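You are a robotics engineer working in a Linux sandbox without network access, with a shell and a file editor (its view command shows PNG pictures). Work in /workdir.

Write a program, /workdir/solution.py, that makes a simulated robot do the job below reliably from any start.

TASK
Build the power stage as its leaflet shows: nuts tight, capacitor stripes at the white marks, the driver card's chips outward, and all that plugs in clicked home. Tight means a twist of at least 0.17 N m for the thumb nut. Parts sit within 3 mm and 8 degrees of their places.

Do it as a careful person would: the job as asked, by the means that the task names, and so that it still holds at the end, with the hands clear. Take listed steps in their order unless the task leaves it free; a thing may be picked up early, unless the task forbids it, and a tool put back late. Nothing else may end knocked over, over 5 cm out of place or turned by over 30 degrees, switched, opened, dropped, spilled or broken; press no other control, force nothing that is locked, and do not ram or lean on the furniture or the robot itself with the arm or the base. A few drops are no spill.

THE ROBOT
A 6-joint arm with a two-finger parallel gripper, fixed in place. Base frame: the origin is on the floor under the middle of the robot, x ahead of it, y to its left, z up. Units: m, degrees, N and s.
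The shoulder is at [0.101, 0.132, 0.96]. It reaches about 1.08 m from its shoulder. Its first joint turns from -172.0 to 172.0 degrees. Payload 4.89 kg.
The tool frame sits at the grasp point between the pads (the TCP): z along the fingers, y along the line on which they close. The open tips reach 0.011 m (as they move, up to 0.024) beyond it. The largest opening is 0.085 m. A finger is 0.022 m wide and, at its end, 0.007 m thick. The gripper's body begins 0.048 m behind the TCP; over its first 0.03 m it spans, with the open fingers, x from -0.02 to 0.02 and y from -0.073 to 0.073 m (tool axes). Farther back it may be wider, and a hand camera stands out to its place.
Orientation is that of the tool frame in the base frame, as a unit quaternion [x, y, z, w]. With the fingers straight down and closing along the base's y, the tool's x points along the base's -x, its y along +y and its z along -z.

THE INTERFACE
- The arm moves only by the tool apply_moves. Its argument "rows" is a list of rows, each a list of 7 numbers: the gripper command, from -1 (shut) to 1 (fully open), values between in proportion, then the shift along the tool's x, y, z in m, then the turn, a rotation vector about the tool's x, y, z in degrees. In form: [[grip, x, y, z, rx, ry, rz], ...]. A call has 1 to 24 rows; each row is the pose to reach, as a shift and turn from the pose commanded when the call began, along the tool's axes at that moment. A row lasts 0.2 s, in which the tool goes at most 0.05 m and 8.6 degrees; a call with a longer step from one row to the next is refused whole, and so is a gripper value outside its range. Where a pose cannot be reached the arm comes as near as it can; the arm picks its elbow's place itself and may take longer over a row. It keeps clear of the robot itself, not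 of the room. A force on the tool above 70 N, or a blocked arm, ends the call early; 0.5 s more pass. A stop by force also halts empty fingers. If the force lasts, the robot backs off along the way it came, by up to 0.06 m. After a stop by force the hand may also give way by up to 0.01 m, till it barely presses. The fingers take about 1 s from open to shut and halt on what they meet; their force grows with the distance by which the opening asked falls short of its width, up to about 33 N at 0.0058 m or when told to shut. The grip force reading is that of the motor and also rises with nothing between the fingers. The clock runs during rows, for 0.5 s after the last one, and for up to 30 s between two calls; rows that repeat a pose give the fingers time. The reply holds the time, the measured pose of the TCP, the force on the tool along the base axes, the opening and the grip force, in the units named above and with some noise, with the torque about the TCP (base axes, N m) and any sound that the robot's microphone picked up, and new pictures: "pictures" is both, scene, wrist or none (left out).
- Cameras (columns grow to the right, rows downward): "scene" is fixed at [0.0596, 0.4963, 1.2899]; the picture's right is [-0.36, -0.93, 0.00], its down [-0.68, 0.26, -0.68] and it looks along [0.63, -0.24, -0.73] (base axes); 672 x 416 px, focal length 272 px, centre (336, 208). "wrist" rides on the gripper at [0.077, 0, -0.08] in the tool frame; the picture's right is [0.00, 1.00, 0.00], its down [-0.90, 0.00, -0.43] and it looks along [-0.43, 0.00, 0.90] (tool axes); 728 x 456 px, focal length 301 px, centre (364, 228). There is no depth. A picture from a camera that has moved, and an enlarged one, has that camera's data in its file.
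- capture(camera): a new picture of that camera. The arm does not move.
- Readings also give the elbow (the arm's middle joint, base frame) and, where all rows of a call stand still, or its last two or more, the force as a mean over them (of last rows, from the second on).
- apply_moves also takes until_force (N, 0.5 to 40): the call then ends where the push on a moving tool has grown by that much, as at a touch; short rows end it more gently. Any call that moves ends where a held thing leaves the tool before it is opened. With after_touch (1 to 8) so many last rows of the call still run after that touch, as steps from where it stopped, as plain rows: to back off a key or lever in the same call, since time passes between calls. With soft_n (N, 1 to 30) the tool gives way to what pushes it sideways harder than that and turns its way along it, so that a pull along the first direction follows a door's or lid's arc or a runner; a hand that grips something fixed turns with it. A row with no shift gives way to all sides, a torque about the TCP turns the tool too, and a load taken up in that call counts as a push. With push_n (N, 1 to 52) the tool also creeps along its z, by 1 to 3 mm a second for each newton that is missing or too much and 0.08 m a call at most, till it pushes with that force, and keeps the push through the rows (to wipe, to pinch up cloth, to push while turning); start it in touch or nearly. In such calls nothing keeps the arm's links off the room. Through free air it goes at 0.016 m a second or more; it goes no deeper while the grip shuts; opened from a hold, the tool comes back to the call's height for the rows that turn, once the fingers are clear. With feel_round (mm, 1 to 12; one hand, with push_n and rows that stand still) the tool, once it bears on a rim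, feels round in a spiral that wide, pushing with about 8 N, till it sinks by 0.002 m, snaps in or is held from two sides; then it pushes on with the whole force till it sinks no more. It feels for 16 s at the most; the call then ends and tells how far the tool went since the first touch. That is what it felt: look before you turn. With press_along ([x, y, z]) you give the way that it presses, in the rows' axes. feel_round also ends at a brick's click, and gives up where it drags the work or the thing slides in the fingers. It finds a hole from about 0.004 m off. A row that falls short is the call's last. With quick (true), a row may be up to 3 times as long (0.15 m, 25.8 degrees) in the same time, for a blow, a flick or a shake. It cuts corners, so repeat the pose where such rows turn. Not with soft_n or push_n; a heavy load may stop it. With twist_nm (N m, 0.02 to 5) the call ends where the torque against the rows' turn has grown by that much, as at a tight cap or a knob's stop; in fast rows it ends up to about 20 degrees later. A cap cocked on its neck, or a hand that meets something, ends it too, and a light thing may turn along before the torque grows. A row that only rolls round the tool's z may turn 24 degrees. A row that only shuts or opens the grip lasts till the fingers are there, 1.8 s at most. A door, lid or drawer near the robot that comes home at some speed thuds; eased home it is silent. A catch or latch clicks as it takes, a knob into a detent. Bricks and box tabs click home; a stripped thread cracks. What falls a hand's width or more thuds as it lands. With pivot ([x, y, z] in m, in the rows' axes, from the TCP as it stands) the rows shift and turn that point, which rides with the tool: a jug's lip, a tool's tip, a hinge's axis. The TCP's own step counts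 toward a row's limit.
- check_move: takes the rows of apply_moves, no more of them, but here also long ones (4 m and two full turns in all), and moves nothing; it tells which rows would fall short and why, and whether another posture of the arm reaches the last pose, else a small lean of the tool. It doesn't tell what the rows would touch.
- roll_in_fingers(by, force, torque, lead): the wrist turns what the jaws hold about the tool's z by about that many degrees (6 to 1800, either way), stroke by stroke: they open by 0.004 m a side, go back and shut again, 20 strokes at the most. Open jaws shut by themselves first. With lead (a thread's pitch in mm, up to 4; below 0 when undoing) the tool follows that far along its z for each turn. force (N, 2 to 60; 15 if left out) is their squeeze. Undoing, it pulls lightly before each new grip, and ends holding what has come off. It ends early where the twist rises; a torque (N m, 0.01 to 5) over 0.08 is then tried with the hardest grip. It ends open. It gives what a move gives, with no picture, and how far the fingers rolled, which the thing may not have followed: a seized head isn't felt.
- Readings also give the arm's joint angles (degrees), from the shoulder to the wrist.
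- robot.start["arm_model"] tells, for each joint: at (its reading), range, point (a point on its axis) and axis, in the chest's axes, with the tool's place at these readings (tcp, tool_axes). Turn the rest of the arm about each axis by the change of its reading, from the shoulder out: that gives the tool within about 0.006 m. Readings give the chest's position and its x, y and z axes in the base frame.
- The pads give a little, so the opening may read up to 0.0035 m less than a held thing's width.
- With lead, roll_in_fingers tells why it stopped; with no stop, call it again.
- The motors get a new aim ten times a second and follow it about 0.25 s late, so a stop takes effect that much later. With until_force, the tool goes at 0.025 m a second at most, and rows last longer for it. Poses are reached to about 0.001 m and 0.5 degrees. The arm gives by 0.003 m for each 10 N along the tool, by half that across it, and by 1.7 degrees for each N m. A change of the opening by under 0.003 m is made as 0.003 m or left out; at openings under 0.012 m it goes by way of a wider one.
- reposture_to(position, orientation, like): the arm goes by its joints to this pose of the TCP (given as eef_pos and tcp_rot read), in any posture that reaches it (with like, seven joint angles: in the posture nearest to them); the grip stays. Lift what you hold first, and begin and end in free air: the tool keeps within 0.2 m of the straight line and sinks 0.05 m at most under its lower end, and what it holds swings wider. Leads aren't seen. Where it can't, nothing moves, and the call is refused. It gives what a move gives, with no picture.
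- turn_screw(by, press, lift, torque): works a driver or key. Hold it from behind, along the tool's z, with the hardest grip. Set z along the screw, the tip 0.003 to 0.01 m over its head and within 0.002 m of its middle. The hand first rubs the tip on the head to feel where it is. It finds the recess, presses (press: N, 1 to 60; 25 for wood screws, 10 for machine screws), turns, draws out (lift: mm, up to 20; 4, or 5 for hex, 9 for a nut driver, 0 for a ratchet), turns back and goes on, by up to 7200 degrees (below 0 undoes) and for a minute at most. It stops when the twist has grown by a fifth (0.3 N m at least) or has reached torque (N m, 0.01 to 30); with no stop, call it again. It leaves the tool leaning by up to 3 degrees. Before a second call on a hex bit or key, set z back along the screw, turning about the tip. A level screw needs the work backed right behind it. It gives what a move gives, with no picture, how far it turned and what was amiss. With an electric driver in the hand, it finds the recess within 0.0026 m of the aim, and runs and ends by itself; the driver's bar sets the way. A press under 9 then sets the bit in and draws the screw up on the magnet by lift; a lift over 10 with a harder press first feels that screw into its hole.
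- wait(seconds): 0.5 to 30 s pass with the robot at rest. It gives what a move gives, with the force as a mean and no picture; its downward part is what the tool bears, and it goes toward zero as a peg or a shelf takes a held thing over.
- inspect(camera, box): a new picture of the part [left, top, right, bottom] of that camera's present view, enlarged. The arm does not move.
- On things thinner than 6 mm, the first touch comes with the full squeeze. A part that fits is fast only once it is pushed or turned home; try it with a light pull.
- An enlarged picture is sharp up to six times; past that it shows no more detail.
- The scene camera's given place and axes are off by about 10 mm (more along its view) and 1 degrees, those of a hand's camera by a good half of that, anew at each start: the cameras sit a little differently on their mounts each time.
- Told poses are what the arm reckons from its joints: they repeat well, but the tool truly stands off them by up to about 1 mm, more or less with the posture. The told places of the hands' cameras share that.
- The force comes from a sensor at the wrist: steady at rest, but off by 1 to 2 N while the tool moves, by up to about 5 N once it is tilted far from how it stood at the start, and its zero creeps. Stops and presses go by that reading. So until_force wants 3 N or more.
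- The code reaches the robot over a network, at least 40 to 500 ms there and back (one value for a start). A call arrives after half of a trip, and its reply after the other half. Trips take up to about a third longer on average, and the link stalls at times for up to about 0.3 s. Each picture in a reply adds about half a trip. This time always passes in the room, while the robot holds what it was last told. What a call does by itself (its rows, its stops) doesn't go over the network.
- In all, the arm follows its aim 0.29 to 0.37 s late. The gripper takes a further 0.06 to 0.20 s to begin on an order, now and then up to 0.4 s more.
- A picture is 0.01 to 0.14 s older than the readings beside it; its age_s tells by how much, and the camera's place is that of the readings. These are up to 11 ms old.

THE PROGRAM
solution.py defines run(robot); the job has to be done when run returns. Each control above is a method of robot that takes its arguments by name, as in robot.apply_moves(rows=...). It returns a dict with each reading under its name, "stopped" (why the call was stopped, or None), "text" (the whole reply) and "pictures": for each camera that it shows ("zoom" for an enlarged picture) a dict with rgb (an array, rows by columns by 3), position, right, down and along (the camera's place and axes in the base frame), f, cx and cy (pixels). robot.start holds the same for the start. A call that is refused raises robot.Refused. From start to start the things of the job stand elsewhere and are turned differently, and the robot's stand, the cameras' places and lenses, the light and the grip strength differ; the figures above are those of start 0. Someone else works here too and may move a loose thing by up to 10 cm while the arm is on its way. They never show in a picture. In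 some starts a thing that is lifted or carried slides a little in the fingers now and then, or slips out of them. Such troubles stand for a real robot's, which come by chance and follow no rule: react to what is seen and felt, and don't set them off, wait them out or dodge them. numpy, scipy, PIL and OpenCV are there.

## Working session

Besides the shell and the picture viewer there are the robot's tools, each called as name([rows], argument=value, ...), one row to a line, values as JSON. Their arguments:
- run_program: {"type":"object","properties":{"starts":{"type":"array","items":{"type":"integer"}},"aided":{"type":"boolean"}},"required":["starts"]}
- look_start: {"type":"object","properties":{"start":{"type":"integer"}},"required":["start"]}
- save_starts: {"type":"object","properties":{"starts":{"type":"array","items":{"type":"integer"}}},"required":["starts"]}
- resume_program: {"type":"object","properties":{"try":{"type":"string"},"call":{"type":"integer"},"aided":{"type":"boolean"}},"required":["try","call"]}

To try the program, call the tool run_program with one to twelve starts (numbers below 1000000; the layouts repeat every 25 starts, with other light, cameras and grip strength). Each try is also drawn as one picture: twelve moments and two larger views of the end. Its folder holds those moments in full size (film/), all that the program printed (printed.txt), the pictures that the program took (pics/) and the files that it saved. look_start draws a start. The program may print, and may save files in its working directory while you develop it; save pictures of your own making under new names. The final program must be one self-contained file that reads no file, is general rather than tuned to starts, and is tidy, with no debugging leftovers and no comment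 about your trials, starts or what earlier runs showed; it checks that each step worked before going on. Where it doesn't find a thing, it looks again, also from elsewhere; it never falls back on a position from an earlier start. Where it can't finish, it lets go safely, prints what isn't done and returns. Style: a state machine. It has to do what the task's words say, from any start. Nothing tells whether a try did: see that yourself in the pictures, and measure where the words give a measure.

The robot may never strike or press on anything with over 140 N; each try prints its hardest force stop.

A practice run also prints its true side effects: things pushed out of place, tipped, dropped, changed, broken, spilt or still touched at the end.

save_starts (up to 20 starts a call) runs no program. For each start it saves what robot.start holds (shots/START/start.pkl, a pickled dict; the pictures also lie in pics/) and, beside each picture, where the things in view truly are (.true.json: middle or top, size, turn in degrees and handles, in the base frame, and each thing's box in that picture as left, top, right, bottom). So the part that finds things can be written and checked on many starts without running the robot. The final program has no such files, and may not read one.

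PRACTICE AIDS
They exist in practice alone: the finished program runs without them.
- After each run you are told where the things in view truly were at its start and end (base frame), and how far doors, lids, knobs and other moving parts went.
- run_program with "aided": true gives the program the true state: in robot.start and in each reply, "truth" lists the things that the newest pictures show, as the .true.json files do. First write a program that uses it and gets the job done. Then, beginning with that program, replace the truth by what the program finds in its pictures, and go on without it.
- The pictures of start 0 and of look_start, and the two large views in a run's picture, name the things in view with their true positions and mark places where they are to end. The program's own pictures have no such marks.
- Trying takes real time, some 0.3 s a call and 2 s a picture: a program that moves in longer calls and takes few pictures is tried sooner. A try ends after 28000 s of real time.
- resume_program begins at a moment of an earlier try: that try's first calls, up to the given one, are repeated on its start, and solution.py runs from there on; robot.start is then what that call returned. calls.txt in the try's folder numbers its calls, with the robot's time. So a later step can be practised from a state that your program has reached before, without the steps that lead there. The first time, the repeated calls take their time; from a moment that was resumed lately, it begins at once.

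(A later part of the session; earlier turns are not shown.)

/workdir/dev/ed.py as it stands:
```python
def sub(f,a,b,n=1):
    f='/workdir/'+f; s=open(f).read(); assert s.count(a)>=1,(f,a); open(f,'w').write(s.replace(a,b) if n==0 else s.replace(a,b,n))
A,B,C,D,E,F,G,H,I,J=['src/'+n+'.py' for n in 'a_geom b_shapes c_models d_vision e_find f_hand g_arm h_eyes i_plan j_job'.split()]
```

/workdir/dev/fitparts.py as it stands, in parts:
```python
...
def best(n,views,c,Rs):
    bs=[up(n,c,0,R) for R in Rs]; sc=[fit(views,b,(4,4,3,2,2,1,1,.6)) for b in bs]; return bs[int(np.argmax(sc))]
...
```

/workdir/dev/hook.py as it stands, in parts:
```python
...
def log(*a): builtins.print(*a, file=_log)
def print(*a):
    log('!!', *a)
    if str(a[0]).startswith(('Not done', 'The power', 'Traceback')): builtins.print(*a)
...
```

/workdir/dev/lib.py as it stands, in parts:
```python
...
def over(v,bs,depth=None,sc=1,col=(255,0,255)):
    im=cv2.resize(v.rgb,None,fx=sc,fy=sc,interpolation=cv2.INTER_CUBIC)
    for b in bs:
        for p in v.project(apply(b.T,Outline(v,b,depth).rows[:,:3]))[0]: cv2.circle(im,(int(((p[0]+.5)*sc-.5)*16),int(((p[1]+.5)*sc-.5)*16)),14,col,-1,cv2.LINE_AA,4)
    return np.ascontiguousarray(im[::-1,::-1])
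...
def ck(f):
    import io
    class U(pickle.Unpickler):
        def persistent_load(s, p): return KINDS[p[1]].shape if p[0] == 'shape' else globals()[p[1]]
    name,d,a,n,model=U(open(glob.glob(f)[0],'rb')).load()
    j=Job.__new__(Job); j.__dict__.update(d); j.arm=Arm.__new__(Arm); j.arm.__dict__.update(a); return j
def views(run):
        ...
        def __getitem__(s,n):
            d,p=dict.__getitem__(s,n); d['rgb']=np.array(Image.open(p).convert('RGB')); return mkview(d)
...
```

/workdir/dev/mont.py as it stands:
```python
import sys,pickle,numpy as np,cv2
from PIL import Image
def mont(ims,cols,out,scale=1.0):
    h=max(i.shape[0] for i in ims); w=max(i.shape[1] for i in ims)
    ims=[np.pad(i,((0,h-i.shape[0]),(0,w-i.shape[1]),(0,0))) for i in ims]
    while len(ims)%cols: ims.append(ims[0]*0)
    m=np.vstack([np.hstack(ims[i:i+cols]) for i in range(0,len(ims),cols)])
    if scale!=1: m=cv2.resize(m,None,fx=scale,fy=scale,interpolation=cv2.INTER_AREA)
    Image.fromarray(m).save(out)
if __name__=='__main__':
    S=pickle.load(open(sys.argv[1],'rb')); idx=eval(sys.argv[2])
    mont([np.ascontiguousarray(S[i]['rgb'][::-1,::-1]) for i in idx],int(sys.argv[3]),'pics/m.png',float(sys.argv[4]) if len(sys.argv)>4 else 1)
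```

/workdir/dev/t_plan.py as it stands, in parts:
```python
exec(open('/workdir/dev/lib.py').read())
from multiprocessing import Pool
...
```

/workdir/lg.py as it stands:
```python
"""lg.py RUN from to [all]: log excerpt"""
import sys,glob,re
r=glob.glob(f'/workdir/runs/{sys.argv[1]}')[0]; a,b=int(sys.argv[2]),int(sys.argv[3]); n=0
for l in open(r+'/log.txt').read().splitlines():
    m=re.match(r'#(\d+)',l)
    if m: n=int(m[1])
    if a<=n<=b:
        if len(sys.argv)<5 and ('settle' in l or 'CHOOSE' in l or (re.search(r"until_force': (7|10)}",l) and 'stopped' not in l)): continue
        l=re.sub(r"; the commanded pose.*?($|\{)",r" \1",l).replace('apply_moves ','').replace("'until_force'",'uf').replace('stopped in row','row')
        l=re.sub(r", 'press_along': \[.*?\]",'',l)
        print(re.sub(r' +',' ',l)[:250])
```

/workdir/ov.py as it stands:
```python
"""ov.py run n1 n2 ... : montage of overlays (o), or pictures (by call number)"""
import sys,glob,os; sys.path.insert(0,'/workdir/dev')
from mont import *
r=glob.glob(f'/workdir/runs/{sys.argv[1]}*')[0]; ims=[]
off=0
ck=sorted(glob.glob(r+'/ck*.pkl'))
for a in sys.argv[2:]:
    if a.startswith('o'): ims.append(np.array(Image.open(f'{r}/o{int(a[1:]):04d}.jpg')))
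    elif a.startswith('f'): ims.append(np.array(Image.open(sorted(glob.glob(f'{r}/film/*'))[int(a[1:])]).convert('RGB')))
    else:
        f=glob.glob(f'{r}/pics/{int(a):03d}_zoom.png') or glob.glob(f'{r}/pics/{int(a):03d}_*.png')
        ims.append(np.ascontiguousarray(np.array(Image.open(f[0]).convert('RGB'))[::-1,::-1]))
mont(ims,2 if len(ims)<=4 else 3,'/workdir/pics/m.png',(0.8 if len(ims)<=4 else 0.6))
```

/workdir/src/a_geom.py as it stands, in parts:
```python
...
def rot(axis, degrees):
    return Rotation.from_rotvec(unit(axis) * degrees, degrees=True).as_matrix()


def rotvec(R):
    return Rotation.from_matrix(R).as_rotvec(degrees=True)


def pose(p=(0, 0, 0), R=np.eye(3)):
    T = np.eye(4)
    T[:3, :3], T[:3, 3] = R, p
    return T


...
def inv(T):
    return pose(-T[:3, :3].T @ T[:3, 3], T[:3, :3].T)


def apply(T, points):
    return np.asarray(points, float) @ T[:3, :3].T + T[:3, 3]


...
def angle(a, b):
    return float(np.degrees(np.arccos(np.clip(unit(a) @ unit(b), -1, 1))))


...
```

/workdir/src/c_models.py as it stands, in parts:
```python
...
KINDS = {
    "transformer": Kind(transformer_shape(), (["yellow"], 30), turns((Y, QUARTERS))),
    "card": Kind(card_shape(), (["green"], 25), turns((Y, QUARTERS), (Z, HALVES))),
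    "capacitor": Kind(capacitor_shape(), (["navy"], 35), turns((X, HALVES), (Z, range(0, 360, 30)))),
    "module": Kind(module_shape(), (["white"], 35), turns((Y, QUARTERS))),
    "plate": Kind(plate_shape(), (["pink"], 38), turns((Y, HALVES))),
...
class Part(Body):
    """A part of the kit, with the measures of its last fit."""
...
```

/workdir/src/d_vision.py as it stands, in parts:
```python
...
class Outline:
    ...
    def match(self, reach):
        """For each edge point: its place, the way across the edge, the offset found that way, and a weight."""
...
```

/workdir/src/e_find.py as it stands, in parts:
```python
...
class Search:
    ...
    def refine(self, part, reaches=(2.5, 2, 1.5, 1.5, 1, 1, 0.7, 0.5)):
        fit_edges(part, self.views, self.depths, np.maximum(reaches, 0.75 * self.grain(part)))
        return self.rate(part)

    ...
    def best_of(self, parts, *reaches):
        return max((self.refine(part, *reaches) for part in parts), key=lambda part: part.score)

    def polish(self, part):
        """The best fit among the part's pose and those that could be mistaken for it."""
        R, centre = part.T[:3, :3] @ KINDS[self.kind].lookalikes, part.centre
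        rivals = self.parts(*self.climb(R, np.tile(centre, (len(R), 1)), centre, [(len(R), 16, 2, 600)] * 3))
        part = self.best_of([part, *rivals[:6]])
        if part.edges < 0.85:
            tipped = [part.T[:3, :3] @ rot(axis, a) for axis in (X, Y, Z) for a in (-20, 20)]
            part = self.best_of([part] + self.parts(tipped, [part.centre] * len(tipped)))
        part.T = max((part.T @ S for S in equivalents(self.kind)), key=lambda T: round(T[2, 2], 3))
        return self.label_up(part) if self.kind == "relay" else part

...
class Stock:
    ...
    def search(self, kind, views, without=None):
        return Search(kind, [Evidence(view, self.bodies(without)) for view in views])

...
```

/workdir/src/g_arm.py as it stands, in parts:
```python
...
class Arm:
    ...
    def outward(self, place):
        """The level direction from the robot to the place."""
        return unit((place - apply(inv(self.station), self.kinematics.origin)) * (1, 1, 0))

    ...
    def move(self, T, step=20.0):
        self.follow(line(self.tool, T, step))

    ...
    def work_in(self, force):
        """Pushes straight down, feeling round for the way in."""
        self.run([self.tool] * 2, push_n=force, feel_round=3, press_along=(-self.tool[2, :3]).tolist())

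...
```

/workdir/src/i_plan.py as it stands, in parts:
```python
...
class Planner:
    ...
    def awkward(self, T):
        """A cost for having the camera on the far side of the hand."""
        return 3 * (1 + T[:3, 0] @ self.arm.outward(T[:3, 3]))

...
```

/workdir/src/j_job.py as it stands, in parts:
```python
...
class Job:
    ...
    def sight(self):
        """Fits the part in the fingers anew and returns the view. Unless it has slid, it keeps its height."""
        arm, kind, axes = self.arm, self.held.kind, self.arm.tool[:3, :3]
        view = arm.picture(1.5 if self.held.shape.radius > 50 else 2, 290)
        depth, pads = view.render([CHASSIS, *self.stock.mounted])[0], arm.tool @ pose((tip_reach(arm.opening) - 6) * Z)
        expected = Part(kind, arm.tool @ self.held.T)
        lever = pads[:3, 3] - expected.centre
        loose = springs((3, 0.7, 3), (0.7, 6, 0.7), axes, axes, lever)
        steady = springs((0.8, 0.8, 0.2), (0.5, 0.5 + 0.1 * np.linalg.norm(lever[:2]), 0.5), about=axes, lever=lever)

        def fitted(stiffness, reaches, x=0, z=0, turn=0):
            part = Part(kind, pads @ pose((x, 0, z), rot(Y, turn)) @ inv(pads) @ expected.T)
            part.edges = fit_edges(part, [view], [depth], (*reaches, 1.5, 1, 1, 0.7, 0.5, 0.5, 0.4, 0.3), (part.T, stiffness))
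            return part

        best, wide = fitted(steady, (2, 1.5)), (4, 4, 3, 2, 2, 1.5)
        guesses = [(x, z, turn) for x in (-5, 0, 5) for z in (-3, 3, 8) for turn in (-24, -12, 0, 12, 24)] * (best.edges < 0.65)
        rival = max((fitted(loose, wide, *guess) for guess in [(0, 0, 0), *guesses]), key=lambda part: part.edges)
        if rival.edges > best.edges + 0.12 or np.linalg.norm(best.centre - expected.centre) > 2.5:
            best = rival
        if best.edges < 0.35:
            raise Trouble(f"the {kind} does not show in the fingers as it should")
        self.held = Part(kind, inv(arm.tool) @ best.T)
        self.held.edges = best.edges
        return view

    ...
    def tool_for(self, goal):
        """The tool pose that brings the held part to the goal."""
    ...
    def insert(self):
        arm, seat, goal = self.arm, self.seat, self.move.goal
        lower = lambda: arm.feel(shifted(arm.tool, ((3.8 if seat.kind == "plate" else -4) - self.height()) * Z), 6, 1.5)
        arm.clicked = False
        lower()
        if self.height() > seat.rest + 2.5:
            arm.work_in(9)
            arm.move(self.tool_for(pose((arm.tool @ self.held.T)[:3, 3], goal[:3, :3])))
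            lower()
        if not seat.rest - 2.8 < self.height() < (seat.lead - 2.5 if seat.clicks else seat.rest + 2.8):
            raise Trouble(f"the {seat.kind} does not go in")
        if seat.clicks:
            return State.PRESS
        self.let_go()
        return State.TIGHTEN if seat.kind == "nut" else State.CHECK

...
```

```bash
cd /workdir && cat > /tmp/e2.py <<'E'
exec(open('/workdir/dev/ed.py').read())
sub(J,'''            arm.work_in(9)
            arm.move(self.tool_for(pose((arm.tool @ self.held.T)[:3, 3], goal[:3, :3])))
            lower()
''','''            arm.work_in(9)
            if not arm.clicked:
                arm.move(self.tool_for(pose((arm.tool @ self.held.T)[:3, 3], goal[:3, :3])))
                lower()
''')
E
python3 /tmp/e2.py; cat > dev/t_sight.py <<'E'
exec(open('/workdir/dev/lib.py').read())
import re
from multiprocessing import Pool
def one(run):
    V=views(run); L=open(f'/workdir/runs/{run}/log.txt').read().splitlines(); out=[]
    for i,l in enumerate(L):
        m=re.match(r'#(\d+) t\d+ (ALIGN|SET_DOWN) (.*)',l)
        if not m or m[3]=='fan' or 'sight' not in L[i+1]: continue
        n=int(re.search(r'#(\d+)',L[i+1])[1]); j=ck(f'/workdir/runs/{run}/ck{int(m[1]):04d}.pkl'); v=V[n]
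        if j.held is None: continue
        class A:
            tool=v.tool; opening=dict.__getitem__(V,n)[0]['w']
            def picture(s,*a): return v
        j.arm=A(); before=j.held.T.copy()
        try: j.sight(); d=apply(j.held.T,j.held.shape.middle)-apply(before,j.held.shape.middle); r=rotvec(j.held.T[:3,:3]@before[:3,:3].T)
        except Trouble: out.append(f'{m[3]} {n} trouble'); continue
        out.append(f"{m[3]:12s} {m[2][0]}{n} new {d.round(1)} r{r[1]:.1f} e{j.held.edges:.2f} | {L[i+1].split('moved')[1]}")
    return run+'\n'+'\n'.join(re.sub(' +',' ',o) for o in out)
print('\n'.join(Pool(4).map(one,sys.argv[1:])))
E
time python3 dev/t_sight.py 019_start1 019_start4 019_start6
```

```text
019_start1
plate A33 new [-0.3 0.8 -0.1] r-0.1 e0.82 | [-0.15 0.8 -0.72] r[-0.09 0.49 -0.09] e0.81
plate A55 new [-0.2 0.7 -0. ] r0.1 e0.80 | [-0.21 0.7 -0.43] r[-0.11 0.62 -0.2 ] e0.81
module A77 new [-0.5 0.9 -0.1] r0.1 e0.73 | [-0.21 0.9 -0.79] r[ 0.08 -0.09 0.25] e0.78
module A117 new [-0.2 0.3 0. ] r0.0 e0.78 | [-0.22 0.34 0.15] r[ 0.1 0.07 -0.04] e0.79
nut A141 new [-0.2 0.6 0.2] r-0.1 e0.99 | [-0.71 0.58 0.57] r[ 0.03 -0.68 -0.04] e1.00
nut A174 new [ 0.2 0.8 -0. ] r-0.1 e0.91 | [0.19 0.82 0.5 ] r[-0.02 0.67 0.02] e0.95
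nut A207 new [-0. 0.8 0.1] r-0.1 e0.99 | [-0. 0.81 0.06] r[-0.04 -0.68 0.06] e0.99
nut A242 new [-0.1 0.8 0.2] r-0.1 e0.94 | [-0.15 0.75 0.43] r[ 0. -0.9 -0. ] e0.95
red bar A277 new [-0.9 0.3 -0.1] r-1.7 e0.87 | [-0.58 0.35 -0.5 ] r[ 0.04 -1.9 -0.39] e0.87
blue bar A301 new [0.1 0.4 0.1] r-0.7 e0.73 | [-0.04 0.38 0.74] r[ 0.07 -2.88 -0.3 ] e0.79
capacitor A324 new [ 0.5 0.6 -0. ] r0.1 e0.85 | [ 0.75 0.58 -0.26] r[-0.04 0.08 0.01] e0.79
capacitor S346 new [0.2 0.4 0.2] r-0.4 e0.91 | [ 0.82 0.4 -0.41] r[-0.05 -0.57 0.14] e0.92
capacitor A365 new [ 0.1 0.7 -0. ] r0.1 e0.86 | [ 0.5 0.67 -0.46] r[ 0.07 0.3 -0.03] e0.85
capacitor S386 new [-0.1 0.5 -0.2] r-0.4 e0.89 | [-0.21 0.56 -0.21] r[-0.24 -0.94 0.24] e0.89
capacitor A403 new [ 0.1 1. -0. ] r0.1 e0.86 | [ 0.67 0.91 -0.64] r[ 0.01 0.23 -0.03] e0.84
relay S426 new [0. 0.2 0. ] r-0.2 e0.88 | [-0.19 0.24 0.25] r[-0.1 -0.83 -0.03] e0.91
relay A443 new [ 0.3 0.2 -0. ] r0.0 e0.73 | [ 1.23 0.28 -0.91] r[ 0.14 0.59 -0.07] e0.82
relay A454 new [ 0.3 -0.2 0. ] r0.0 e0.86 | [ 0.31 -0.16 -0.01] r[ 0.08 0.04 -0.15] e0.86
relay A483 new [-1. 0.2 -0.1] r0.1 e0.79 | [-0.58 0.66 -0.61] r[ 0.25 0.5 -0.06] e0.85
relay A494 new [ 0.2 0. -0. ] r-0.0 e0.83 | [ 0.48 0.07 -0.42] r[ 0.08 -0.1 -0.03] e0.85
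relay A505 new [-0. 0.1 -0. ] r-0.0 e0.87 | [ 0.03 0.13 -0.05] r[ 0.04 -0.03 0.01] e0.87
relay A536 new [-0.9 0.7 -0. ] r0.1 e0.96 | [-0.09 0.81 -0.95] r[ 0.21 0.5 -0.02] e0.84
transformer A561 new [-0.4 0.6 -0. ] r0.0 e0.85 | [-0.2 0.58 -0.73] r[ 0.18 0.42 -0.22] e0.86
card A585 new [ 0. 0.8 -0. ] r0.0 e0.82 | [ 0.34 0.76 -0.84] r[-0.26 0.63 -0.02] e0.85
019_start4
plate A33 new [-0. 0.9 -0. ] r-0.2 e0.86 | [ 0.3 0.92 -0.96] r[-0.11 0.1 -0.13] e0.84
plate A55 new [-0.3 1. -0. ] r-0.2 e0.82 | [-0.09 1.05 -0.61] r[-0.13 0.13 0.26] e0.81
module A77 new [ 0.1 0.8 -0. ] r-0.1 e0.76 | [ 0.16 0.76 -0.19] r[-0.05 -0.12 0.19] e0.76
module A100 new [ 0.9 1. -0. ] r-0.1 e0.72 | [ 1.2 1.08 -0.49] r[ 0.31 -0.26 -0.12] e0.75
nut A122 new [0. 0.8 0. ] r0.0 e0.81 | [-0.58 0.77 1.01] r[0.06 0.72 0. ] e0.86
nut A154 new [-0.1 0.6 -0. ] r0.0 e0.92 | [-0.19 0.63 -0.44] r[-0. 0.39 0.01] e0.96
nut A187 new [-0.1 0.3 0.2] r-0.1 e0.80 | [-0.61 0.3 -0.27] r[ 0.04 -0.22 -0.06] e0.90
nut A220 new [ 0. 0.3 -0.1] r0.0 e0.93 | [ 0.02 0.31 -0.24] r[ 0.06 0.65 -0.1 ] e0.93
red bar A254 new [-0.2 0.3 -0. ] r-0.8 e0.93 | [-0.19 0.27 -0.06] r[ 0.09 -0.73 0.14] e0.93
blue bar A276 new [-0.4 0. -0.1] r-0.7 e0.79 | [ 0.07 0.4 -0.88] r[ 0.09 -1.08 0.02] e0.82
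capacitor A299 new [ 0.1 0.7 -0. ] r0.1 e0.88 | [ 0.74 0.71 -0.85] r[ 0.28 -0.12 -0.01] e0.90
capacitor S324 new [-0.2 0.4 -0.5] r0.0 e0.91 | [ 0. 0.48 -0.89] r[-0.24 -0.01 0.22] e0.90
capacitor A341 new [-0.1 0.7 -0. ] r0.0 e0.90 | [ 0.21 0.71 -0.49] r[ 0.05 -0.13 -0.01] e0.87
capacitor S365 new [0. 1.5 0.1] r-0.1 e0.67 | [-0.04 1.37 0.03] r[ 0.43 -0.54 0.17] e0.75
capacitor A383 new [ 0.6 0.4 -0. ] r0.1 e0.89 | [ 1.23 0.54 -0.82] r[-0. -0.53 0.04] e0.88
relay S406 new [-0.1 0.5 -0.3] r-0.0 e0.89 | [-0.67 0.39 0.48] r[ 0.04 -0.73 0.03] e0.99
relay A423 new [-0.5 0.5 -0. ] r0.1 e0.82 | [ 0.1 0.44 -0.68] r[-0.03 0.47 0.06] e0.91
transformer S447 new [-1.2 0.3 1.4] r-0.4 e0.94 | [-0.28 0.36 0.72] r[ 0.09 0.64 -0.12] e0.94
transformer S464 new [-0.2 0.1 -0.2] r0.1 e0.86 | [-0.13 0.15 -0. ] r[-0.13 -0.4 0. ] e0.79
transformer A481 new [0.6 0.5 0. ] r-0.1 e0.88 | [ 0.76 0.56 -0.39] r[ 0.09 -0.05 -0. ] e0.91
card A504 new [10.4 1.2 2.5] r23.7 e0.69 | [9.47 1.02 2.12] r[-0.19 25.61 0.13] e0.67
card A506 new [ 0. -0.2 -0. ] r-0.0 e0.66 | [-9.59 -0.25 -2.55] r[ -0.29 -24.85 0.08] e0.85
card A508 new [ 0. 0. -0.] r0.0 e0.81 | [ 0.07 0.01 -0.61] r[0.01 0.45 0.01] e0.85
019_start6
plate A33 new [-0.2 0.4 -0. ] r-0.1 e0.81 | [-0.18 0.37 0.01] r[-0.11 -0.12 0.35] e0.82
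plate A55 new [-0.2 1. -0. ] r-0.0 e0.81 | [-0.26 0.99 0.09] r[-0.12 -0.22 0.46] e0.83
module A75 new [ 0.3 0.8 -0. ] r0.0 e0.78 | [ 0.34 0.81 -0.08] r[0.06 0.17 0.17] e0.79
module A116 new [1.5 0.8 0. ] r0.1 e0.78 | [1.58 0.79 0.09] r[0.18 0.26 0.05] e0.80
nut A138 new [0.3 0.3 0. ] r0.0 e0.73 | [-0.03 0.18 0.79] r[ 0.42 0.35 -0. ] e0.84
nut A171 new [-0.1 0.6 0.1] r-0.0 e0.93 | [-0.47 0.64 0.34] r[ 0.02 1.06 -0.05] e0.94
nut A177 new [-0.1 -0. -0.1] r-0.0 e0.96 | [-0.1 -0.03 -0.35] r[ 0.01 0.01 -0.03] e0.97
nut A187 new [-4.2 0.6 2.8] r-2.3 e0.96 | [-4.1 0.54 2.97] r[-0.06 -0.68 0.1 ] e0.95
nut A220 new [-0.1 1. 0.2] r-0.1 e0.91 | [-0.32 0.98 -0.41] r[-0.08 0.93 0.14] e0.97
nut A254 new [ 0.1 -0.2 -0.1] r0.1 e0.79 | [ 0.15 -0.1 0.19] r[ 0.25 0.67 -0.22] e0.88
red bar A289 new [1.3 0.2 0. ] r-1.1 e0.87 | [ 1.63 0.3 -0.15] r[ 0. -2.92 0.14] e0.90
blue bar A330 new [1.2 0.9 0.3] r1.5 e0.73 | [0.62 0.46 1.57] r[ 0.05 -0.12 0.23] e0.82
capacitor A353 new [0.2 0.4 0. ] r0.0 e0.86 | [0.15 0.45 0.12] r[ 0.09 0.14 -0.02] e0.86
capacitor S378 new [-0.3 0.5 0.6] r-2.0 e0.84 | [-0.44 0.52 0.67] r[ 0.15 -2.12 0.22] e0.83
capacitor A395 new [1.1 0.7 0.1] r-0.1 e0.80 | [0.98 0.69 0.32] r[ 0.13 -0.31 0.01] e0.83
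capacitor S419 new [0.1 1.2 0.2] r-0.0 e0.45 | [ 0.93 0.91 -1.68] r[-0.06 2.99 -0.17] e0.40
capacitor S455 new [0. 1. 0.1] r0.2 e0.91 | [-0.12 0.96 0.37] r[-0.09 0.95 0.04] e0.93
capacitor S472 new [-0.2 0.9 6.2] r5.7 e0.83 | [0.66 0.82 5.28] r[0.17 5.63 0.19] e0.80
capacitor S474 new [ 0.2 -0.4 0.2] r0.2 e0.78 | [-0.14 -0.25 0.4 ] r[-0.09 0.27 -0.08] e0.83
capacitor A492 new [1.2 0.3 0.1] r0.1 e0.91 | [ 1.74 0.27 -0.31] r[ 0.23 -0.11 0.05] e0.90
relay S515 new [-0.3 0.2 -0.7] r0.0 e0.96 | [-0.78 0.22 -0.13] r[ 0.05 -0.14 0.01] e0.95
relay S550 new [-0.4 0.4 -0.5] r0.0 e0.87 | [-1.25 0.26 0.63] r[ 0. -0.71 0.09] e0.96
relay A567 new [0.8 0.9 0. ] r-0.0 e0.92 | [ 1.19 0.7 -0.24] r[0.09 0.48 0.06] e0.90
transformer S608 new [0.1 1.7 0.3] r0.2 e0.83 | [0.34 1.6 0.29] r[ 0.51 -0.14 0.44] e0.81
transformer A626 new [0.4 0.3 0. ] r-0.3 e0.90 | [ 0.69 0.28 -2.02] r[ 0.16 1.25 -0.03] e0.73
card A650 new [-0.2 0. -0. ] r-0.0 e0.77 | [ 0.09 -0.01 -0.86] r[0.18 0.39 0.14] e0.79
real	0m19.726s
user	0m27.705s
sys	0m1.706s
```

```bash
cd /workdir && python3 lg.py 019_start4 496 520 all; python3 lg.py 019_start6 165 200;  python3 ov.py 019_start4 o504 o506 o508; cp pics/m.png pics/m0.png; python3 ov.py 019_start6 o169 o187 o419 o472; python3 -c "
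from PIL import Image
a=Image.open('pics/m0.png');b=Image.open('pics/m.png');print(a.size,b.size)
c=Image.new('RGB',(max(a.width,b.width),a.height+b.height));c.paste(a,(0,0));c.paste(b,(0,a.height));c.save('pics/m.png')"
```

```text
#502 t1646 ALIGN card
 sight #504 moved [9.47 1.02 2.12] r[-0.19 25.61 0.13] e0.67
 offset [ 0.21 0.52 -0.04]
#504 t1649 ALIGN card
 sight #506 moved [-9.59 -0.25 -2.55] r[ -0.29 -24.85 0.08] e0.85
 offset [-0.16 0.24 -0.06]
#506 t1654 ALIGN card
 sight #508 moved [ 0.07 0.01 -0.61] r[0.01 0.45 0.01] e0.85
 offset [0.22 0.42 0.01]
 settle x1 err [ 0.23 0.1 -0.49] 0.30
 sight #510 moved [-0.05 0.05 -0.07] r[0.16 0.08 0.21] e0.88
 offset [ 0.35 0.48 -0. ]
 settle x3 err [-0.17 -1.02 -0.91] 0.50
#513 t1667 INSERT card
 #514 {uf: 6} p[141.96 -59.92 76.47] F[-0.35 -0.21 1.2 ] w6.0 row 10: F was asked 
 height 1.3
#514 t1670 PRESS card
 #515 {uf: 28} p[142.6 -60.13 74.87] F[-0.05 -6.43 27.6 ] w6.0 {'heard': 'snap'}
 let go at [144.24 -57.67 17.71] r[ 0.37 -0.29 0.26]
#517 t1677 CHECK card
 seen card #518 ok d[0.29 0.13 0.25] r0.5 e0.83 c1.22 a1.08
#518 t1677 CHOOSE card
#518 t1677 LOCATE fan
 fan [-472.38 -100.48 1.85] tilt 88.8 e0.83 c2.72 -> w60 o74 31>60 cost 56 goal [-415.98 -90. 30. ]
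#169 t473 ALIGN nut
 sight #171 moved [-0.47 0.64 0.34] r[ 0.02 1.06 -0.05] e0.94
 offset [0. 0. 0.]
 sight #173 moved [0. 0. 0.] r[0. 0. 0.] e0.94
!! ALIGN: the nut does not show in the fingers as it should
#173 t479 RECOVER nut
 #175 {uf: 25} p[-104.71 22.41 132.85] F[-1.84 0.41 -1.4 ] w24.8 
#175 t482 ALIGN nut
 sight #177 moved [-0.1 -0.03 -0.35] r[ 0.01 0.01 -0.03] e0.97
 offset [0. 0. 0.]
 sight #179 moved [ 4.33 -0.65 -3.71] r[ 0.06 0.4 -0.09] e0.43
 offset [0. 0. 0.]
#182 t492 INSERT nut
 #183 {uf: 6} p[-105.74 28.2 97.35] F[-1.21 0.91 1.1 ] w24.8 
!! INSERT: the nut does not go in
 height -1.8
#183 t495 RECOVER nut
 #185 {uf: 25} p[-105.66 27.71 116.25] F[-2.33 0.2 -1.2 ] w24.8 
#185 t498 ALIGN nut
 sight #187 moved [-4.1 0.54 2.97] r[-0.06 -0.68 0.1 ] e0.95
 offset [0. 0. 0.]
 sight #189 moved [0.34 0.02 0.32] r[ 0.02 0.54 -0.03] e0.48
 offset [0. 0. 0.]
#192 t507 INSERT nut
 #193 {uf: 6} p[-104.91 21.35 102.25] F[-4.1 -0.59 0.3 ] w24.8 row 9: F was asked 
 let go at [-105.64 38.59 57.79] r[ 0.35 -0.07 90.15]
#195 t513 TIGHTEN nut
 seen nut #197 ok d[-0.66 -0.35 -1.53] r0.2 e0.96 c2.23 a1.15
 #199 roll_in_fingers {'by': 720, 'force': 25, 'torque': 0.24, 'lead': 0.7} p[-104.82 39.67 110.25] F[ 0.07 0.21 -0.7 ] w37.4 {'fingers rolled': 720.0, 'strokes': 6}
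 #201 roll_in_fingers {'by': 720, 'force': 25, 'torque': 0.24, 'lead': 0.7} p[-104.82 39.1 110.55] F[-0.14 -0.71 -0.9 ] w37.4 {'fingers rolled': 720.0, 'strokes': 6}
 #203 roll_in_fingers {'by': 720, 'force': 25, 'torque': 0.24, 'lead': 0.7} p[-104.61 39.88 109.85] F[ 0.08 -0.78 -1. ] w37.4 {'fingers rolled': 720.0, 'strokes': 6}
 #205 roll_in_fingers {'by': 720, 'force': 25, 'torque': 0.24, 'lead': 0.7} p[-104.4 39.39 112.05] F[ 0. 0. -0.7] w37.1 the twist at the wrist rose to the torque asked for {'fingers rolled': 9.0, 'strokes': 2}
(1165, 730) (1165, 730)Traceback (most recent call last):
  File "/workdir/ov.py", line 8, in <module>
    if a.startswith('o'): ims.append(np.array(Image.open(f'{r}/o{int(a[1:]):04d}.jpg')))
                                              ~~~~~~~~~~^^^^^^^^^^^^^^^^^^^^^^^^^^^^^^
    fp = builtins.open(filename, "rb")
FileNotFoundError: [Errno 2] No such file or directory: '/workdir/runs/019_start6/o0169.jpg'
```

View /workdir/pics/m.png

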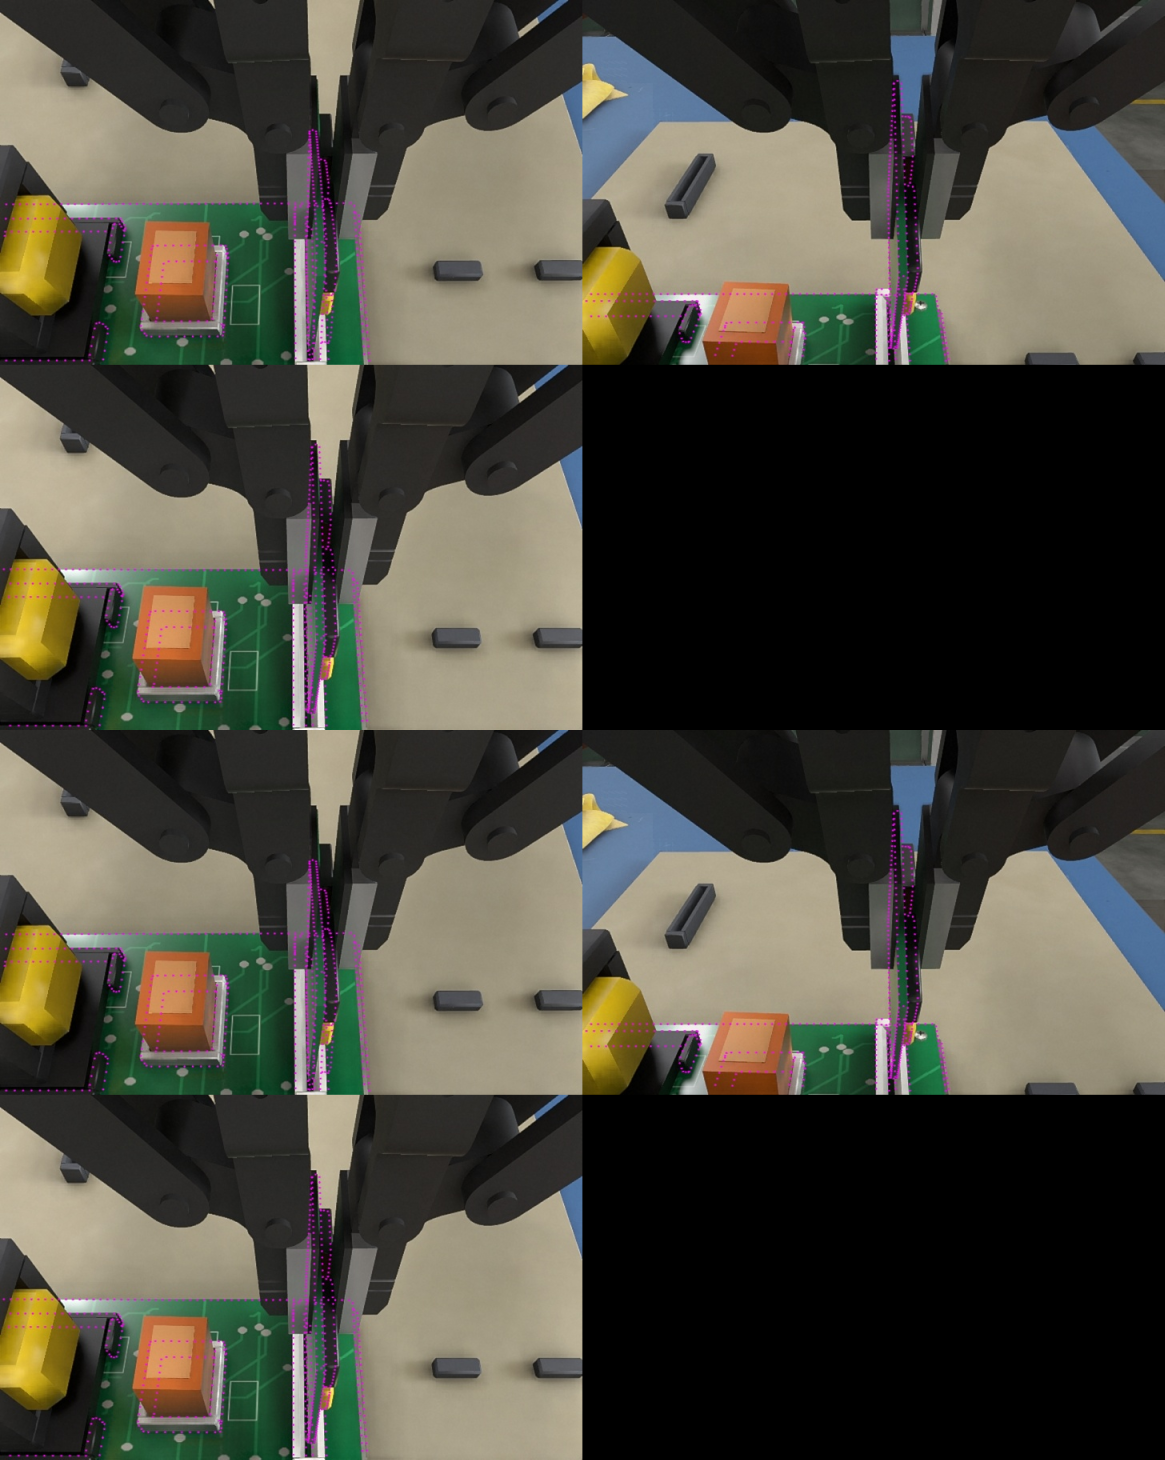

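```bash
cd /workdir && python3 ov.py 019_start6 o171 o173 o179 o189 o419 o472; python3 lg.py 019_start6 160 170;  python3 lg.py 019_start6 410 437
```

```text
#162 t461 GRASP nut
 seen nut #164 ok d[-0.32 0.38 -0.01] r0.0 e0.99 c2.51 a1.19
 w25.0 held [-0.07 -0.02 -0.32] r[-0.01 0.03 0.02] at [-126.53 -120.12 10.24]
#169 t473 ALIGN nut
 sight #171 moved [-0.47 0.64 0.34] r[ 0.02 1.06 -0.05] e0.94
 offset [0. 0. 0.]
 sight #173 moved [0. 0. 0.] r[0. 0. 0.] e0.94
!! ALIGN: the nut does not show in the fingers as it should
#416 t1413 SET_DOWN capacitor
 sight #419 moved [ 0.93 0.91 -1.68] r[-0.06 2.99 -0.17] e0.40
 #420 {uf: 6} p[ 384.68 -125.03 45.85] F[-1.83 -0.58 0.4 ] w34.9 
 #421 {uf: 4} p[ 384.11 -124.33 41.45] F[-2.05 -0.08 1.9 ] w34.9 row 6: F was asked 
 let go at [ 389.26 -135.15 1.29] r[-0.18 0.1 10.15]
#423 t1430 LOCATE capacitor
 capacitor [ 389.75 -134.42 24.34] tilt 179.8 e0.92 c2.84 -> w35 o49 40>50 cost 44 goal [ 385.71 -110.09 17.43]
#427 t1437 GRASP capacitor
 seen capacitor #430 ok d[-0.14 -0.96 0.06] r0.0 e0.96 c1.65 a1.40
 w35.0 held [0.07 0.06 0.25] r[-0.45 0.32 -0.01] at [ 389.61 -135.39 24.4 ]
#435 t1457 SET_DOWN capacitor
 #436 {} p[ 398.23 -131.94 75.55] F[-0.63 -0.5 -0.4 ] w0.0 row 9: the held thing left the tool 
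!! SET_DOWN: the part slipped in the fingers
#436 t1460 RECOVER capacitor
 #438 {uf: 15} p[ 409.82 -119.92 97.95] F[-1.13 -0.57 -1. ] w0.0 {'out of reach, approached as far as the arm can': 'row 5 (row 5: joint 3 at its end (1 is at the shoulder); short by 0.009 m and 0.0 degrees)'}
```

View /workdir/pics/m.png

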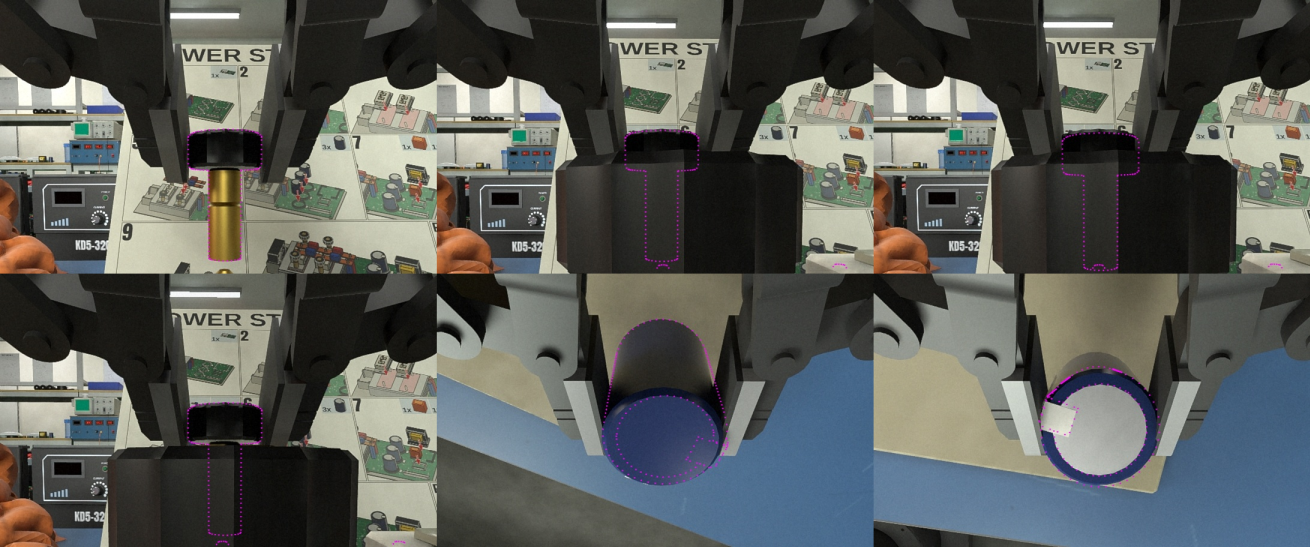

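```bash
cd /workdir && python3 lg.py 019_start6 402 417; cat > /tmp/t2.py <<'E'
exec(open('/workdir/dev/lib.py').read())
V=views('019_start6'); ns=[n for n in V if 404<n<417]; print(ns)
j=ck('/workdir/runs/019_start6/ck0409.pkl') if glob.glob('/workdir/runs/019_start6/ck0409.pkl') else None
print(sorted(glob.glob('/workdir/runs/019_start6/ck04[01]*')))
ims=[over(V[n],[j.part] if j else []) for n in ns]
Image.fromarray(np.hstack([cv2.resize(i,None,fx=.6,fy=.6) for i in ims])).save('/workdir/pics/m.png')
E
python3 /tmp/t2.py
```

```text
#404 t1388 CHECK capacitor
 seen capacitor #405 ok d[-0.37 -0.04 0.63] r0.1 e0.90 c2.16 a1.13
#405 t1388 LOCATE capacitor
 capacitor [ 478.77 -128.03 7.11] tilt 90.1 e0.84 c2.45 -> w35 o49 20>70 cost 43 goal [ 389.9 -135.02 0. ]
#409 t1396 GRASP capacitor
 seen capacitor #411 ok d[-0.3 -1.12 0.05] r0.0 e0.60 c0.68 a1.23
 w35.0 held [ 0.05 -0.01 -0.18] r[-0.04 0.23 0.03] at [ 478.47 -129.14 7.16]
#416 t1413 SET_DOWN capacitor
 sight #419 moved [ 0.93 0.91 -1.68] r[-0.06 2.99 -0.17] e0.40
 #420 {uf: 6} p[ 384.68 -125.03 45.85] F[-1.83 -0.58 0.4 ] w34.9 
 #421 {uf: 4} p[ 384.11 -124.33 41.45] F[-2.05 -0.08 1.9 ] w34.9 row 6: F was asked 
 let go at [ 389.26 -135.15 1.29] r[-0.18 0.1 10.15]
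[405, 407, 409, 411]
['/workdir/runs/019_start6/ck0400.pkl', '/workdir/runs/019_start6/ck0401.pkl', '/workdir/runs/019_start6/ck0404.pkl', '/workdir/runs/019_start6/ck0405.pkl', '/workdir/runs/019_start6/ck0409.pkl', '/workdir/runs/019_start6/ck0416.pkl']
```

View /workdir/pics/m.png

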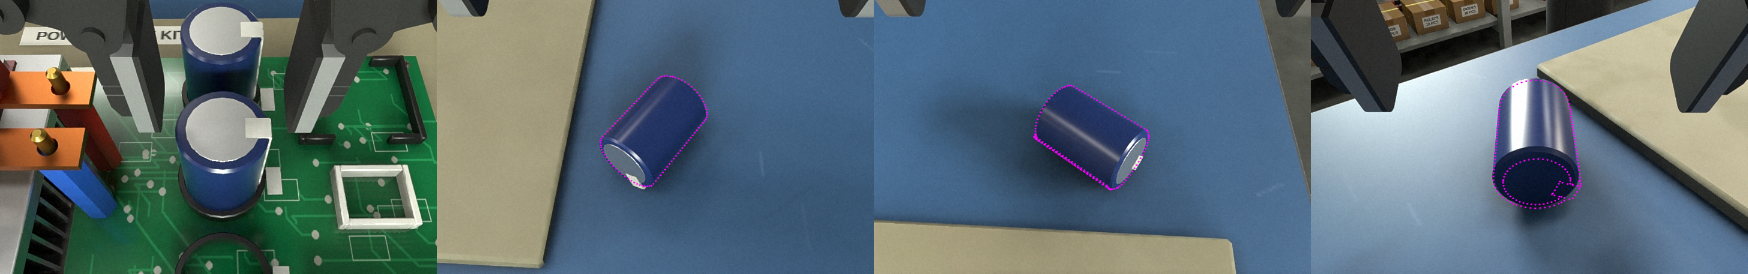

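```bash
cd /workdir && cat > /tmp/e3.py <<'E'
exec(open('/workdir/dev/ed.py').read())
sub(E,'part = self.best_of([part, *rivals[:6]])','part = self.best_of([part, *rivals])')
sub(I,'''        """A cost for having the camera on the far side of the hand."""
        return 3 * (1 + T[:3, 0] @ self.arm.outward(T[:3, 3]))''','''        """A cost for having the camera on the far side of the hand, or under it."""
        return 3 * (1 + T[:3, 0] @ self.arm.outward(T[:3, 3])) + 45 * (T[2, 0] < -0.55)''')
sub(J,'''        def fitted(stiffness, reaches, x=0, z=0, turn=0):
            part = Part(kind, pads @ pose((x, 0, z), rot(Y, turn)) @ inv(pads) @ expected.T)''','''        def fitted(stiffness, reaches, shift=(0, 0, 0), turn=0):
            part = Part(kind, pads @ pose(shift, rot(Y, turn)) @ inv(pads) @ expected.T)''')
sub(J,'''        best, wide = fitted(steady, (2, 1.5)), (4, 4, 3, 2, 2, 1.5)
        guesses = [(x, z, turn) for x in (-5, 0, 5) for z in (-3, 3, 8) for turn in (-24, -12, 0, 12, 24)] * (best.edges < 0.65)
        rival = max((fitted(loose, wide, *guess) for guess in [(0, 0, 0), *guesses]), key=lambda part: part.edges)
''','''        best = max((fitted(steady, (1.5,), y * Y) for y in (0, -0.8, 0.8)), key=lambda part: part.edges)
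        guesses = [((x, 0, z), turn) for x in (-5, 0, 5) for z in (-3, 3, 8) for turn in (-24, -12, 0, 12, 24)] * (best.edges < 0.65)
        rival = max((fitted(loose, (4, 4, 3, 2, 2, 1.5), *guess) for guess in [(), *guesses]), key=lambda part: part.edges)
''')
E
python3 /tmp/e3.py; cat > /tmp/t2.py <<'E'
exec(open('/workdir/dev/lib.py').read())
V=views('019_start6'); j=ck('/workdir/runs/019_start6/ck0409.pkl'); p=j.part
s=j.stock.search(p.kind,[V[407],V[409]],p)
t=time.time(); q=s.polish(s.refine(Part(p.kind,p.T))); print(time.time()-t, angle(q.T[:3,2],p.T[:3,2]), q.edges,q.colour,q.score, s.refine(Part(p.kind,p.T)).score)
for R in KINDS['capacitor'].lookalikes:
    r=s.refine(Part(p.kind,p.T@pose(25*Z,R)@pose(-25*Z))); print(round(angle(r.T[:3,2],p.T[:3,2])),f'{r.edges:.2f} {r.colour:.2f} {r.score:.0f}',end=' | ')
E
python3 /tmp/t2.py; sed -i 's/if not m or m\[3\]==.fan. or/if not m or/' dev/t_sight.py; python3 dev/t_sight.py 019_start1 019_start4 019_start6 | grep -E "card|relay|fan|bar"
```

```text
2.1159937381744385 179.61439267398126 0.9236153364181519 2.287160999252412 18125.29960365295 16008.878842926024
0 0.83 2.46 16009 | 0 0.66 2.19 13421 | 1 0.64 1.82 11899 | 2 0.64 1.66 11575 | 0 0.55 1.46 9116 | 0 0.61 2.04 12121 | 0 0.70 2.16 14426 | 1 0.84 2.55 15896 | 0 0.86 2.53 15335 | 0 0.86 2.53 15237 | 0 0.86 2.52 15199 | 0 0.86 2.46 15628 | 180 0.78 2.15 16303 | 180 0.78 2.22 15410 | 180 0.81 2.17 15737 | 180 0.92 2.29 18021 | 180 0.85 2.24 16753 | 180 0.80 2.15 15965 | 180 0.72 1.82 14986 | 179 0.68 1.79 13684 | 179 0.64 1.07 10527 | 180 0.71 1.27 12906 | 180 0.66 1.54 12632 | 180 0.69 1.86 14387 | red bar A277 new [-0.8 0.5 -0.2] r-1.9 e0.91 | [-0.58 0.35 -0.5 ] r[ 0.04 -1.9 -0.39] e0.87
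blue bar A301 new [0.1 0.4 0.1] r-0.6 e0.74 | [-0.04 0.38 0.74] r[ 0.07 -2.88 -0.3 ] e0.79
relay S426 new [0. 0.2 0. ] r-0.2 e0.91 | [-0.19 0.24 0.25] r[-0.1 -0.83 -0.03] e0.91
relay A443 new [0.3 0.8 0. ] r-0.0 e0.74 | [ 1.23 0.28 -0.91] r[ 0.14 0.59 -0.07] e0.82
relay A454 new [0.3 0.2 0. ] r0.0 e0.90 | [ 0.31 -0.16 -0.01] r[ 0.08 0.04 -0.15] e0.86
relay A483 new [-1. 0.8 -0.1] r0.2 e0.87 | [-0.58 0.66 -0.61] r[ 0.25 0.5 -0.06] e0.85
relay A494 new [ 0.2 0.1 -0. ] r-0.0 e0.83 | [ 0.48 0.07 -0.42] r[ 0.08 -0.1 -0.03] e0.85
relay A505 new [-0. 0.1 -0. ] r-0.0 e0.87 | [ 0.03 0.13 -0.05] r[ 0.04 -0.03 0.01] e0.87
relay A536 new [-0.9 0.7 -0. ] r0.1 e0.96 | [-0.09 0.81 -0.95] r[ 0.21 0.5 -0.02] e0.84
card A585 new [ 0. 0.8 -0. ] r0.0 e0.82 | [ 0.34 0.76 -0.84] r[-0.26 0.63 -0.02] e0.85
fan A606 new [-0.4 -0.3 -0.1] r0.5 e0.83 | [-0.04 -0.23 -0.8 ] r[ 0.38 0.57 -0.15] e0.77
fan A620 new [-0.3 0.2 -0.1] r0.1 e0.84 | [ 0.02 0.29 -0.54] r[-0.2 -0.1 0.03] e0.79
fan A634 new [-0.7 0.2 -1.1] r-0.4 e0.82 | [-0.37 0.14 -1.61] r[-0.33 -0.74 -0.01] e0.78
fan A666 new [-0.3 -0.2 -0. ] r-0.0 e0.79 | [-0.22 -0.13 -0.11] r[ 0.32 -0.06 -0.22] e0.78
fan A680 new [-0.7 -0.5 -1.2] r0.1 e0.77 | [-0.38 -0.6 -1.63] r[ 0.06 -0.15 0.09] e0.74
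fan A694 new [-0.1 -0.1 0. ] r-0.1 e0.76 | [-0.09 -0.08 0.01] r[-0.02 -0.09 0.05] e0.74
fan A725 new [ 0.3 0. -0. ] r-0.0 e0.76 | [ 0.46 -0.06 -0.32] r[-0. -0.17 -0.04] e0.76
fan A739 new [-0.2 -0.1 -2. ] r0.3 e0.78 | [ 0.01 -0.11 -2.36] r[ 0.23 0.12 -0.08] e0.77
fan A753 new [-0.1 0.1 -0. ] r-0.1 e0.77 | [-0.03 0.09 -0.1 ] r[ 0.05 -0.17 0.04] e0.76
fan A786 new [ 0.4 0.1 -0.1] r0.3 e0.79 | [ 0.63 0.21 -0.44] r[-0.04 0.14 0.01] e0.77
fan A800 new [-0.5 -0.1 -1.9] r0.1 e0.80 | [-0.21 -0.04 -2.32] r[ 0.28 -0.17 -0.13] e0.77
red bar A254 new [-0.2 0.4 -0.1] r-0.7 e0.94 | [-0.19 0.27 -0.06] r[ 0.09 -0.73 0.14] e0.93
blue bar A276 new [-0.3 0.3 -0.2] r-0.8 e0.81 | [ 0.07 0.4 -0.88] r[ 0.09 -1.08 0.02] e0.82
relay S406 new [-0.1 0.7 -0.3] r-0.0 e0.92 | [-0.67 0.39 0.48] r[ 0.04 -0.73 0.03] e0.99
relay A423 new [-0.5 0.8 -0. ] r0.0 e0.84 | [ 0.1 0.44 -0.68] r[-0.03 0.47 0.06] e0.91
card A504 new [-0.2 0.9 -0. ] r-0.0 e0.72 | [9.47 1.02 2.12] r[-0.19 25.61 0.13] e0.67
card A506 new [-0. -0.2 0. ] r-0.0 e0.66 | [-9.59 -0.25 -2.55] r[ -0.29 -24.85 0.08] e0.85
card A508 new [-0. -0.1 -0. ] r0.0 e0.87 | [ 0.07 0.01 -0.61] r[0.01 0.45 0.01] e0.85
fan S531 new [-0.1 0.6 -0.2] r0.3 e0.86 | [ 0.09 0.67 -0.45] r[-0.64 0.51 0.34] e0.87
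fan A548 new [-0.3 1.1 -0. ] r0.1 e0.74 | [-0.19 1.07 -0.24] r[ 0.01 -0.01 -0.02] e0.74
fan A562 new [-0.3 0. -0.8] r0.6 e0.76 | [ 0.33 -0.03 -1.83] r[0.03 0.16 0.09] e0.71
fan A576 new [-0.1 -0.1 0. ] r-0.1 e0.71 | [-0.11 -0.11 0.01] r[-0.03 -0.11 0.07] e0.71
fan A610 new [ 0.2 1.2 -0. ] r0.2 e0.67 | [ 0.76 1.32 -0.96] r[ 0.19 -0.06 -0.23] e0.77
fan A624 new [-0.6 -0.3 -0.1] r0.5 e0.77 | [ 0.14 0.01 -1.34] r[-0.1 0.21 0.17] e0.76
fan A638 new [0.5 0.1 0.1] r-0.1 e0.79 | [0.31 0. 0.5 ] r[-0.01 0.06 0.03] e0.76
fan A669 new [-0.2 1.4 -0.1] r0.1 e0.78 | [ 0.17 1.37 -0.68] r[-0.11 -0.1 -0.01] e0.78
fan A683 new [-0.6 -0.4 -0.1] r0.4 e0.66 | [ 0.19 -0.02 -1.46] r[ 0.2 0.03 -0.01] e0.77
fan A697 new [0. 0.2 0. ] r0.1 e0.77 | [-0.02 0.19 0.11] r[0.03 0.11 0. ] e0.76
fan A730 new [-0.2 1.2 -0.1] r0.1 e0.80 | [ 0.06 1.2 -0.6 ] r[ 0.06 -0.07 -0.07] e0.78
fan A744 new [-0.5 -0.3 -2.2] r0.2 e0.84 | [-0.18 -0.31 -2.62] r[0.06 0.03 0.08] e0.80
red bar A289 new [ 1.3 0.4 -0.1] r-1.0 e0.91 | [ 1.63 0.3 -0.15] r[ 0. -2.92 0.14] e0.90
blue bar A330 new [1.3 1.2 0.2] r0.9 e0.77 | [0.62 0.46 1.57] r[ 0.05 -0.12 0.23] e0.82
relay S515 new [-0.3 0.2 -0.7] r0.0 e0.94 | [-0.78 0.22 -0.13] r[ 0.05 -0.14 0.01] e0.95
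relay S550 new [-0.4 0.4 -0.5] r0.0 e0.87 | [-1.25 0.26 0.63] r[ 0. -0.71 0.09] e0.96
relay A567 new [0.8 0.9 0. ] r-0.0 e0.92 | [ 1.19 0.7 -0.24] r[0.09 0.48 0.06] e0.90
card A650 new [-0.2 0. -0. ] r-0.0 e0.77 | [ 0.09 -0.01 -0.86] r[0.18 0.39 0.14] e0.79
fan A673 new [0.8 1. 0. ] r0.1 e0.88 | [ 1.09 0.87 -0.06] r[0.2 0.43 0.43] e0.86
fan A687 new [ 1.8 0. -10.1] r1.4 e0.96 | [ 1.06 0.02 -9.38] r[ 0.11 0.75 -0.07] e0.95
fan S689 new [ 0.2 -0.3 1.2] r-3.7 e0.94 | [ 0.64 -0.3 2.38] r[-0.06 -0.45 -0.05] e0.91
fan A706 new [0.1 1.1 0. ] r-0.1 e0.72 | [-0.02 1.19 0.15] r[-0.19 -0.12 -0.01] e0.72
fan A720 new [-0. 0.2 -1.6] r-0.0 e0.70 | [-0.03 0.23 -1.63] r[ 0.12 -0.02 -0.05] e0.70
fan A734 new [-0.2 -0.4 -0. ] r0.0 e0.74 | [-0.12 -0.42 -0.07] r[ 0.11 -0.01 0.11] e0.69
fan A765 new [ 0.2 0.9 -0. ] r0.1 e0.71 | [ 0.27 0.99 -0.09] r[-0.33 0.05 0.06] e0.71
fan A797 new [-1.5 1.7 -0.9] r-4.6 e0.72 | [-1.64 1.67 -0.66] r[-0.16 -4.49 -0.02] e0.72
fan A811 new [ 0.2 -0.1 -0. ] r0.5 e0.70 | [ 0.71 -0.13 -0.96] r[0.36 0.44 0.04] e0.72
fan A823 new [-0.5 -0. -0.1] r0.0 e0.73 | [-0.49 -0.07 -0.21] r[0.09 0.01 0.08] e0.73
fan A857 new [-0. 1.6 -0. ] r-0.1 e0.74 | [ 0.09 1.45 -0.17] r[-0.09 -0.2 -0.13] e0.73
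fan A870 new [ 0.5 0.3 -1.6] r-0.0 e0.74 | [ 0.52 0.3 -1.61] r[ 0.07 -0.02 -0.02] e0.74
```

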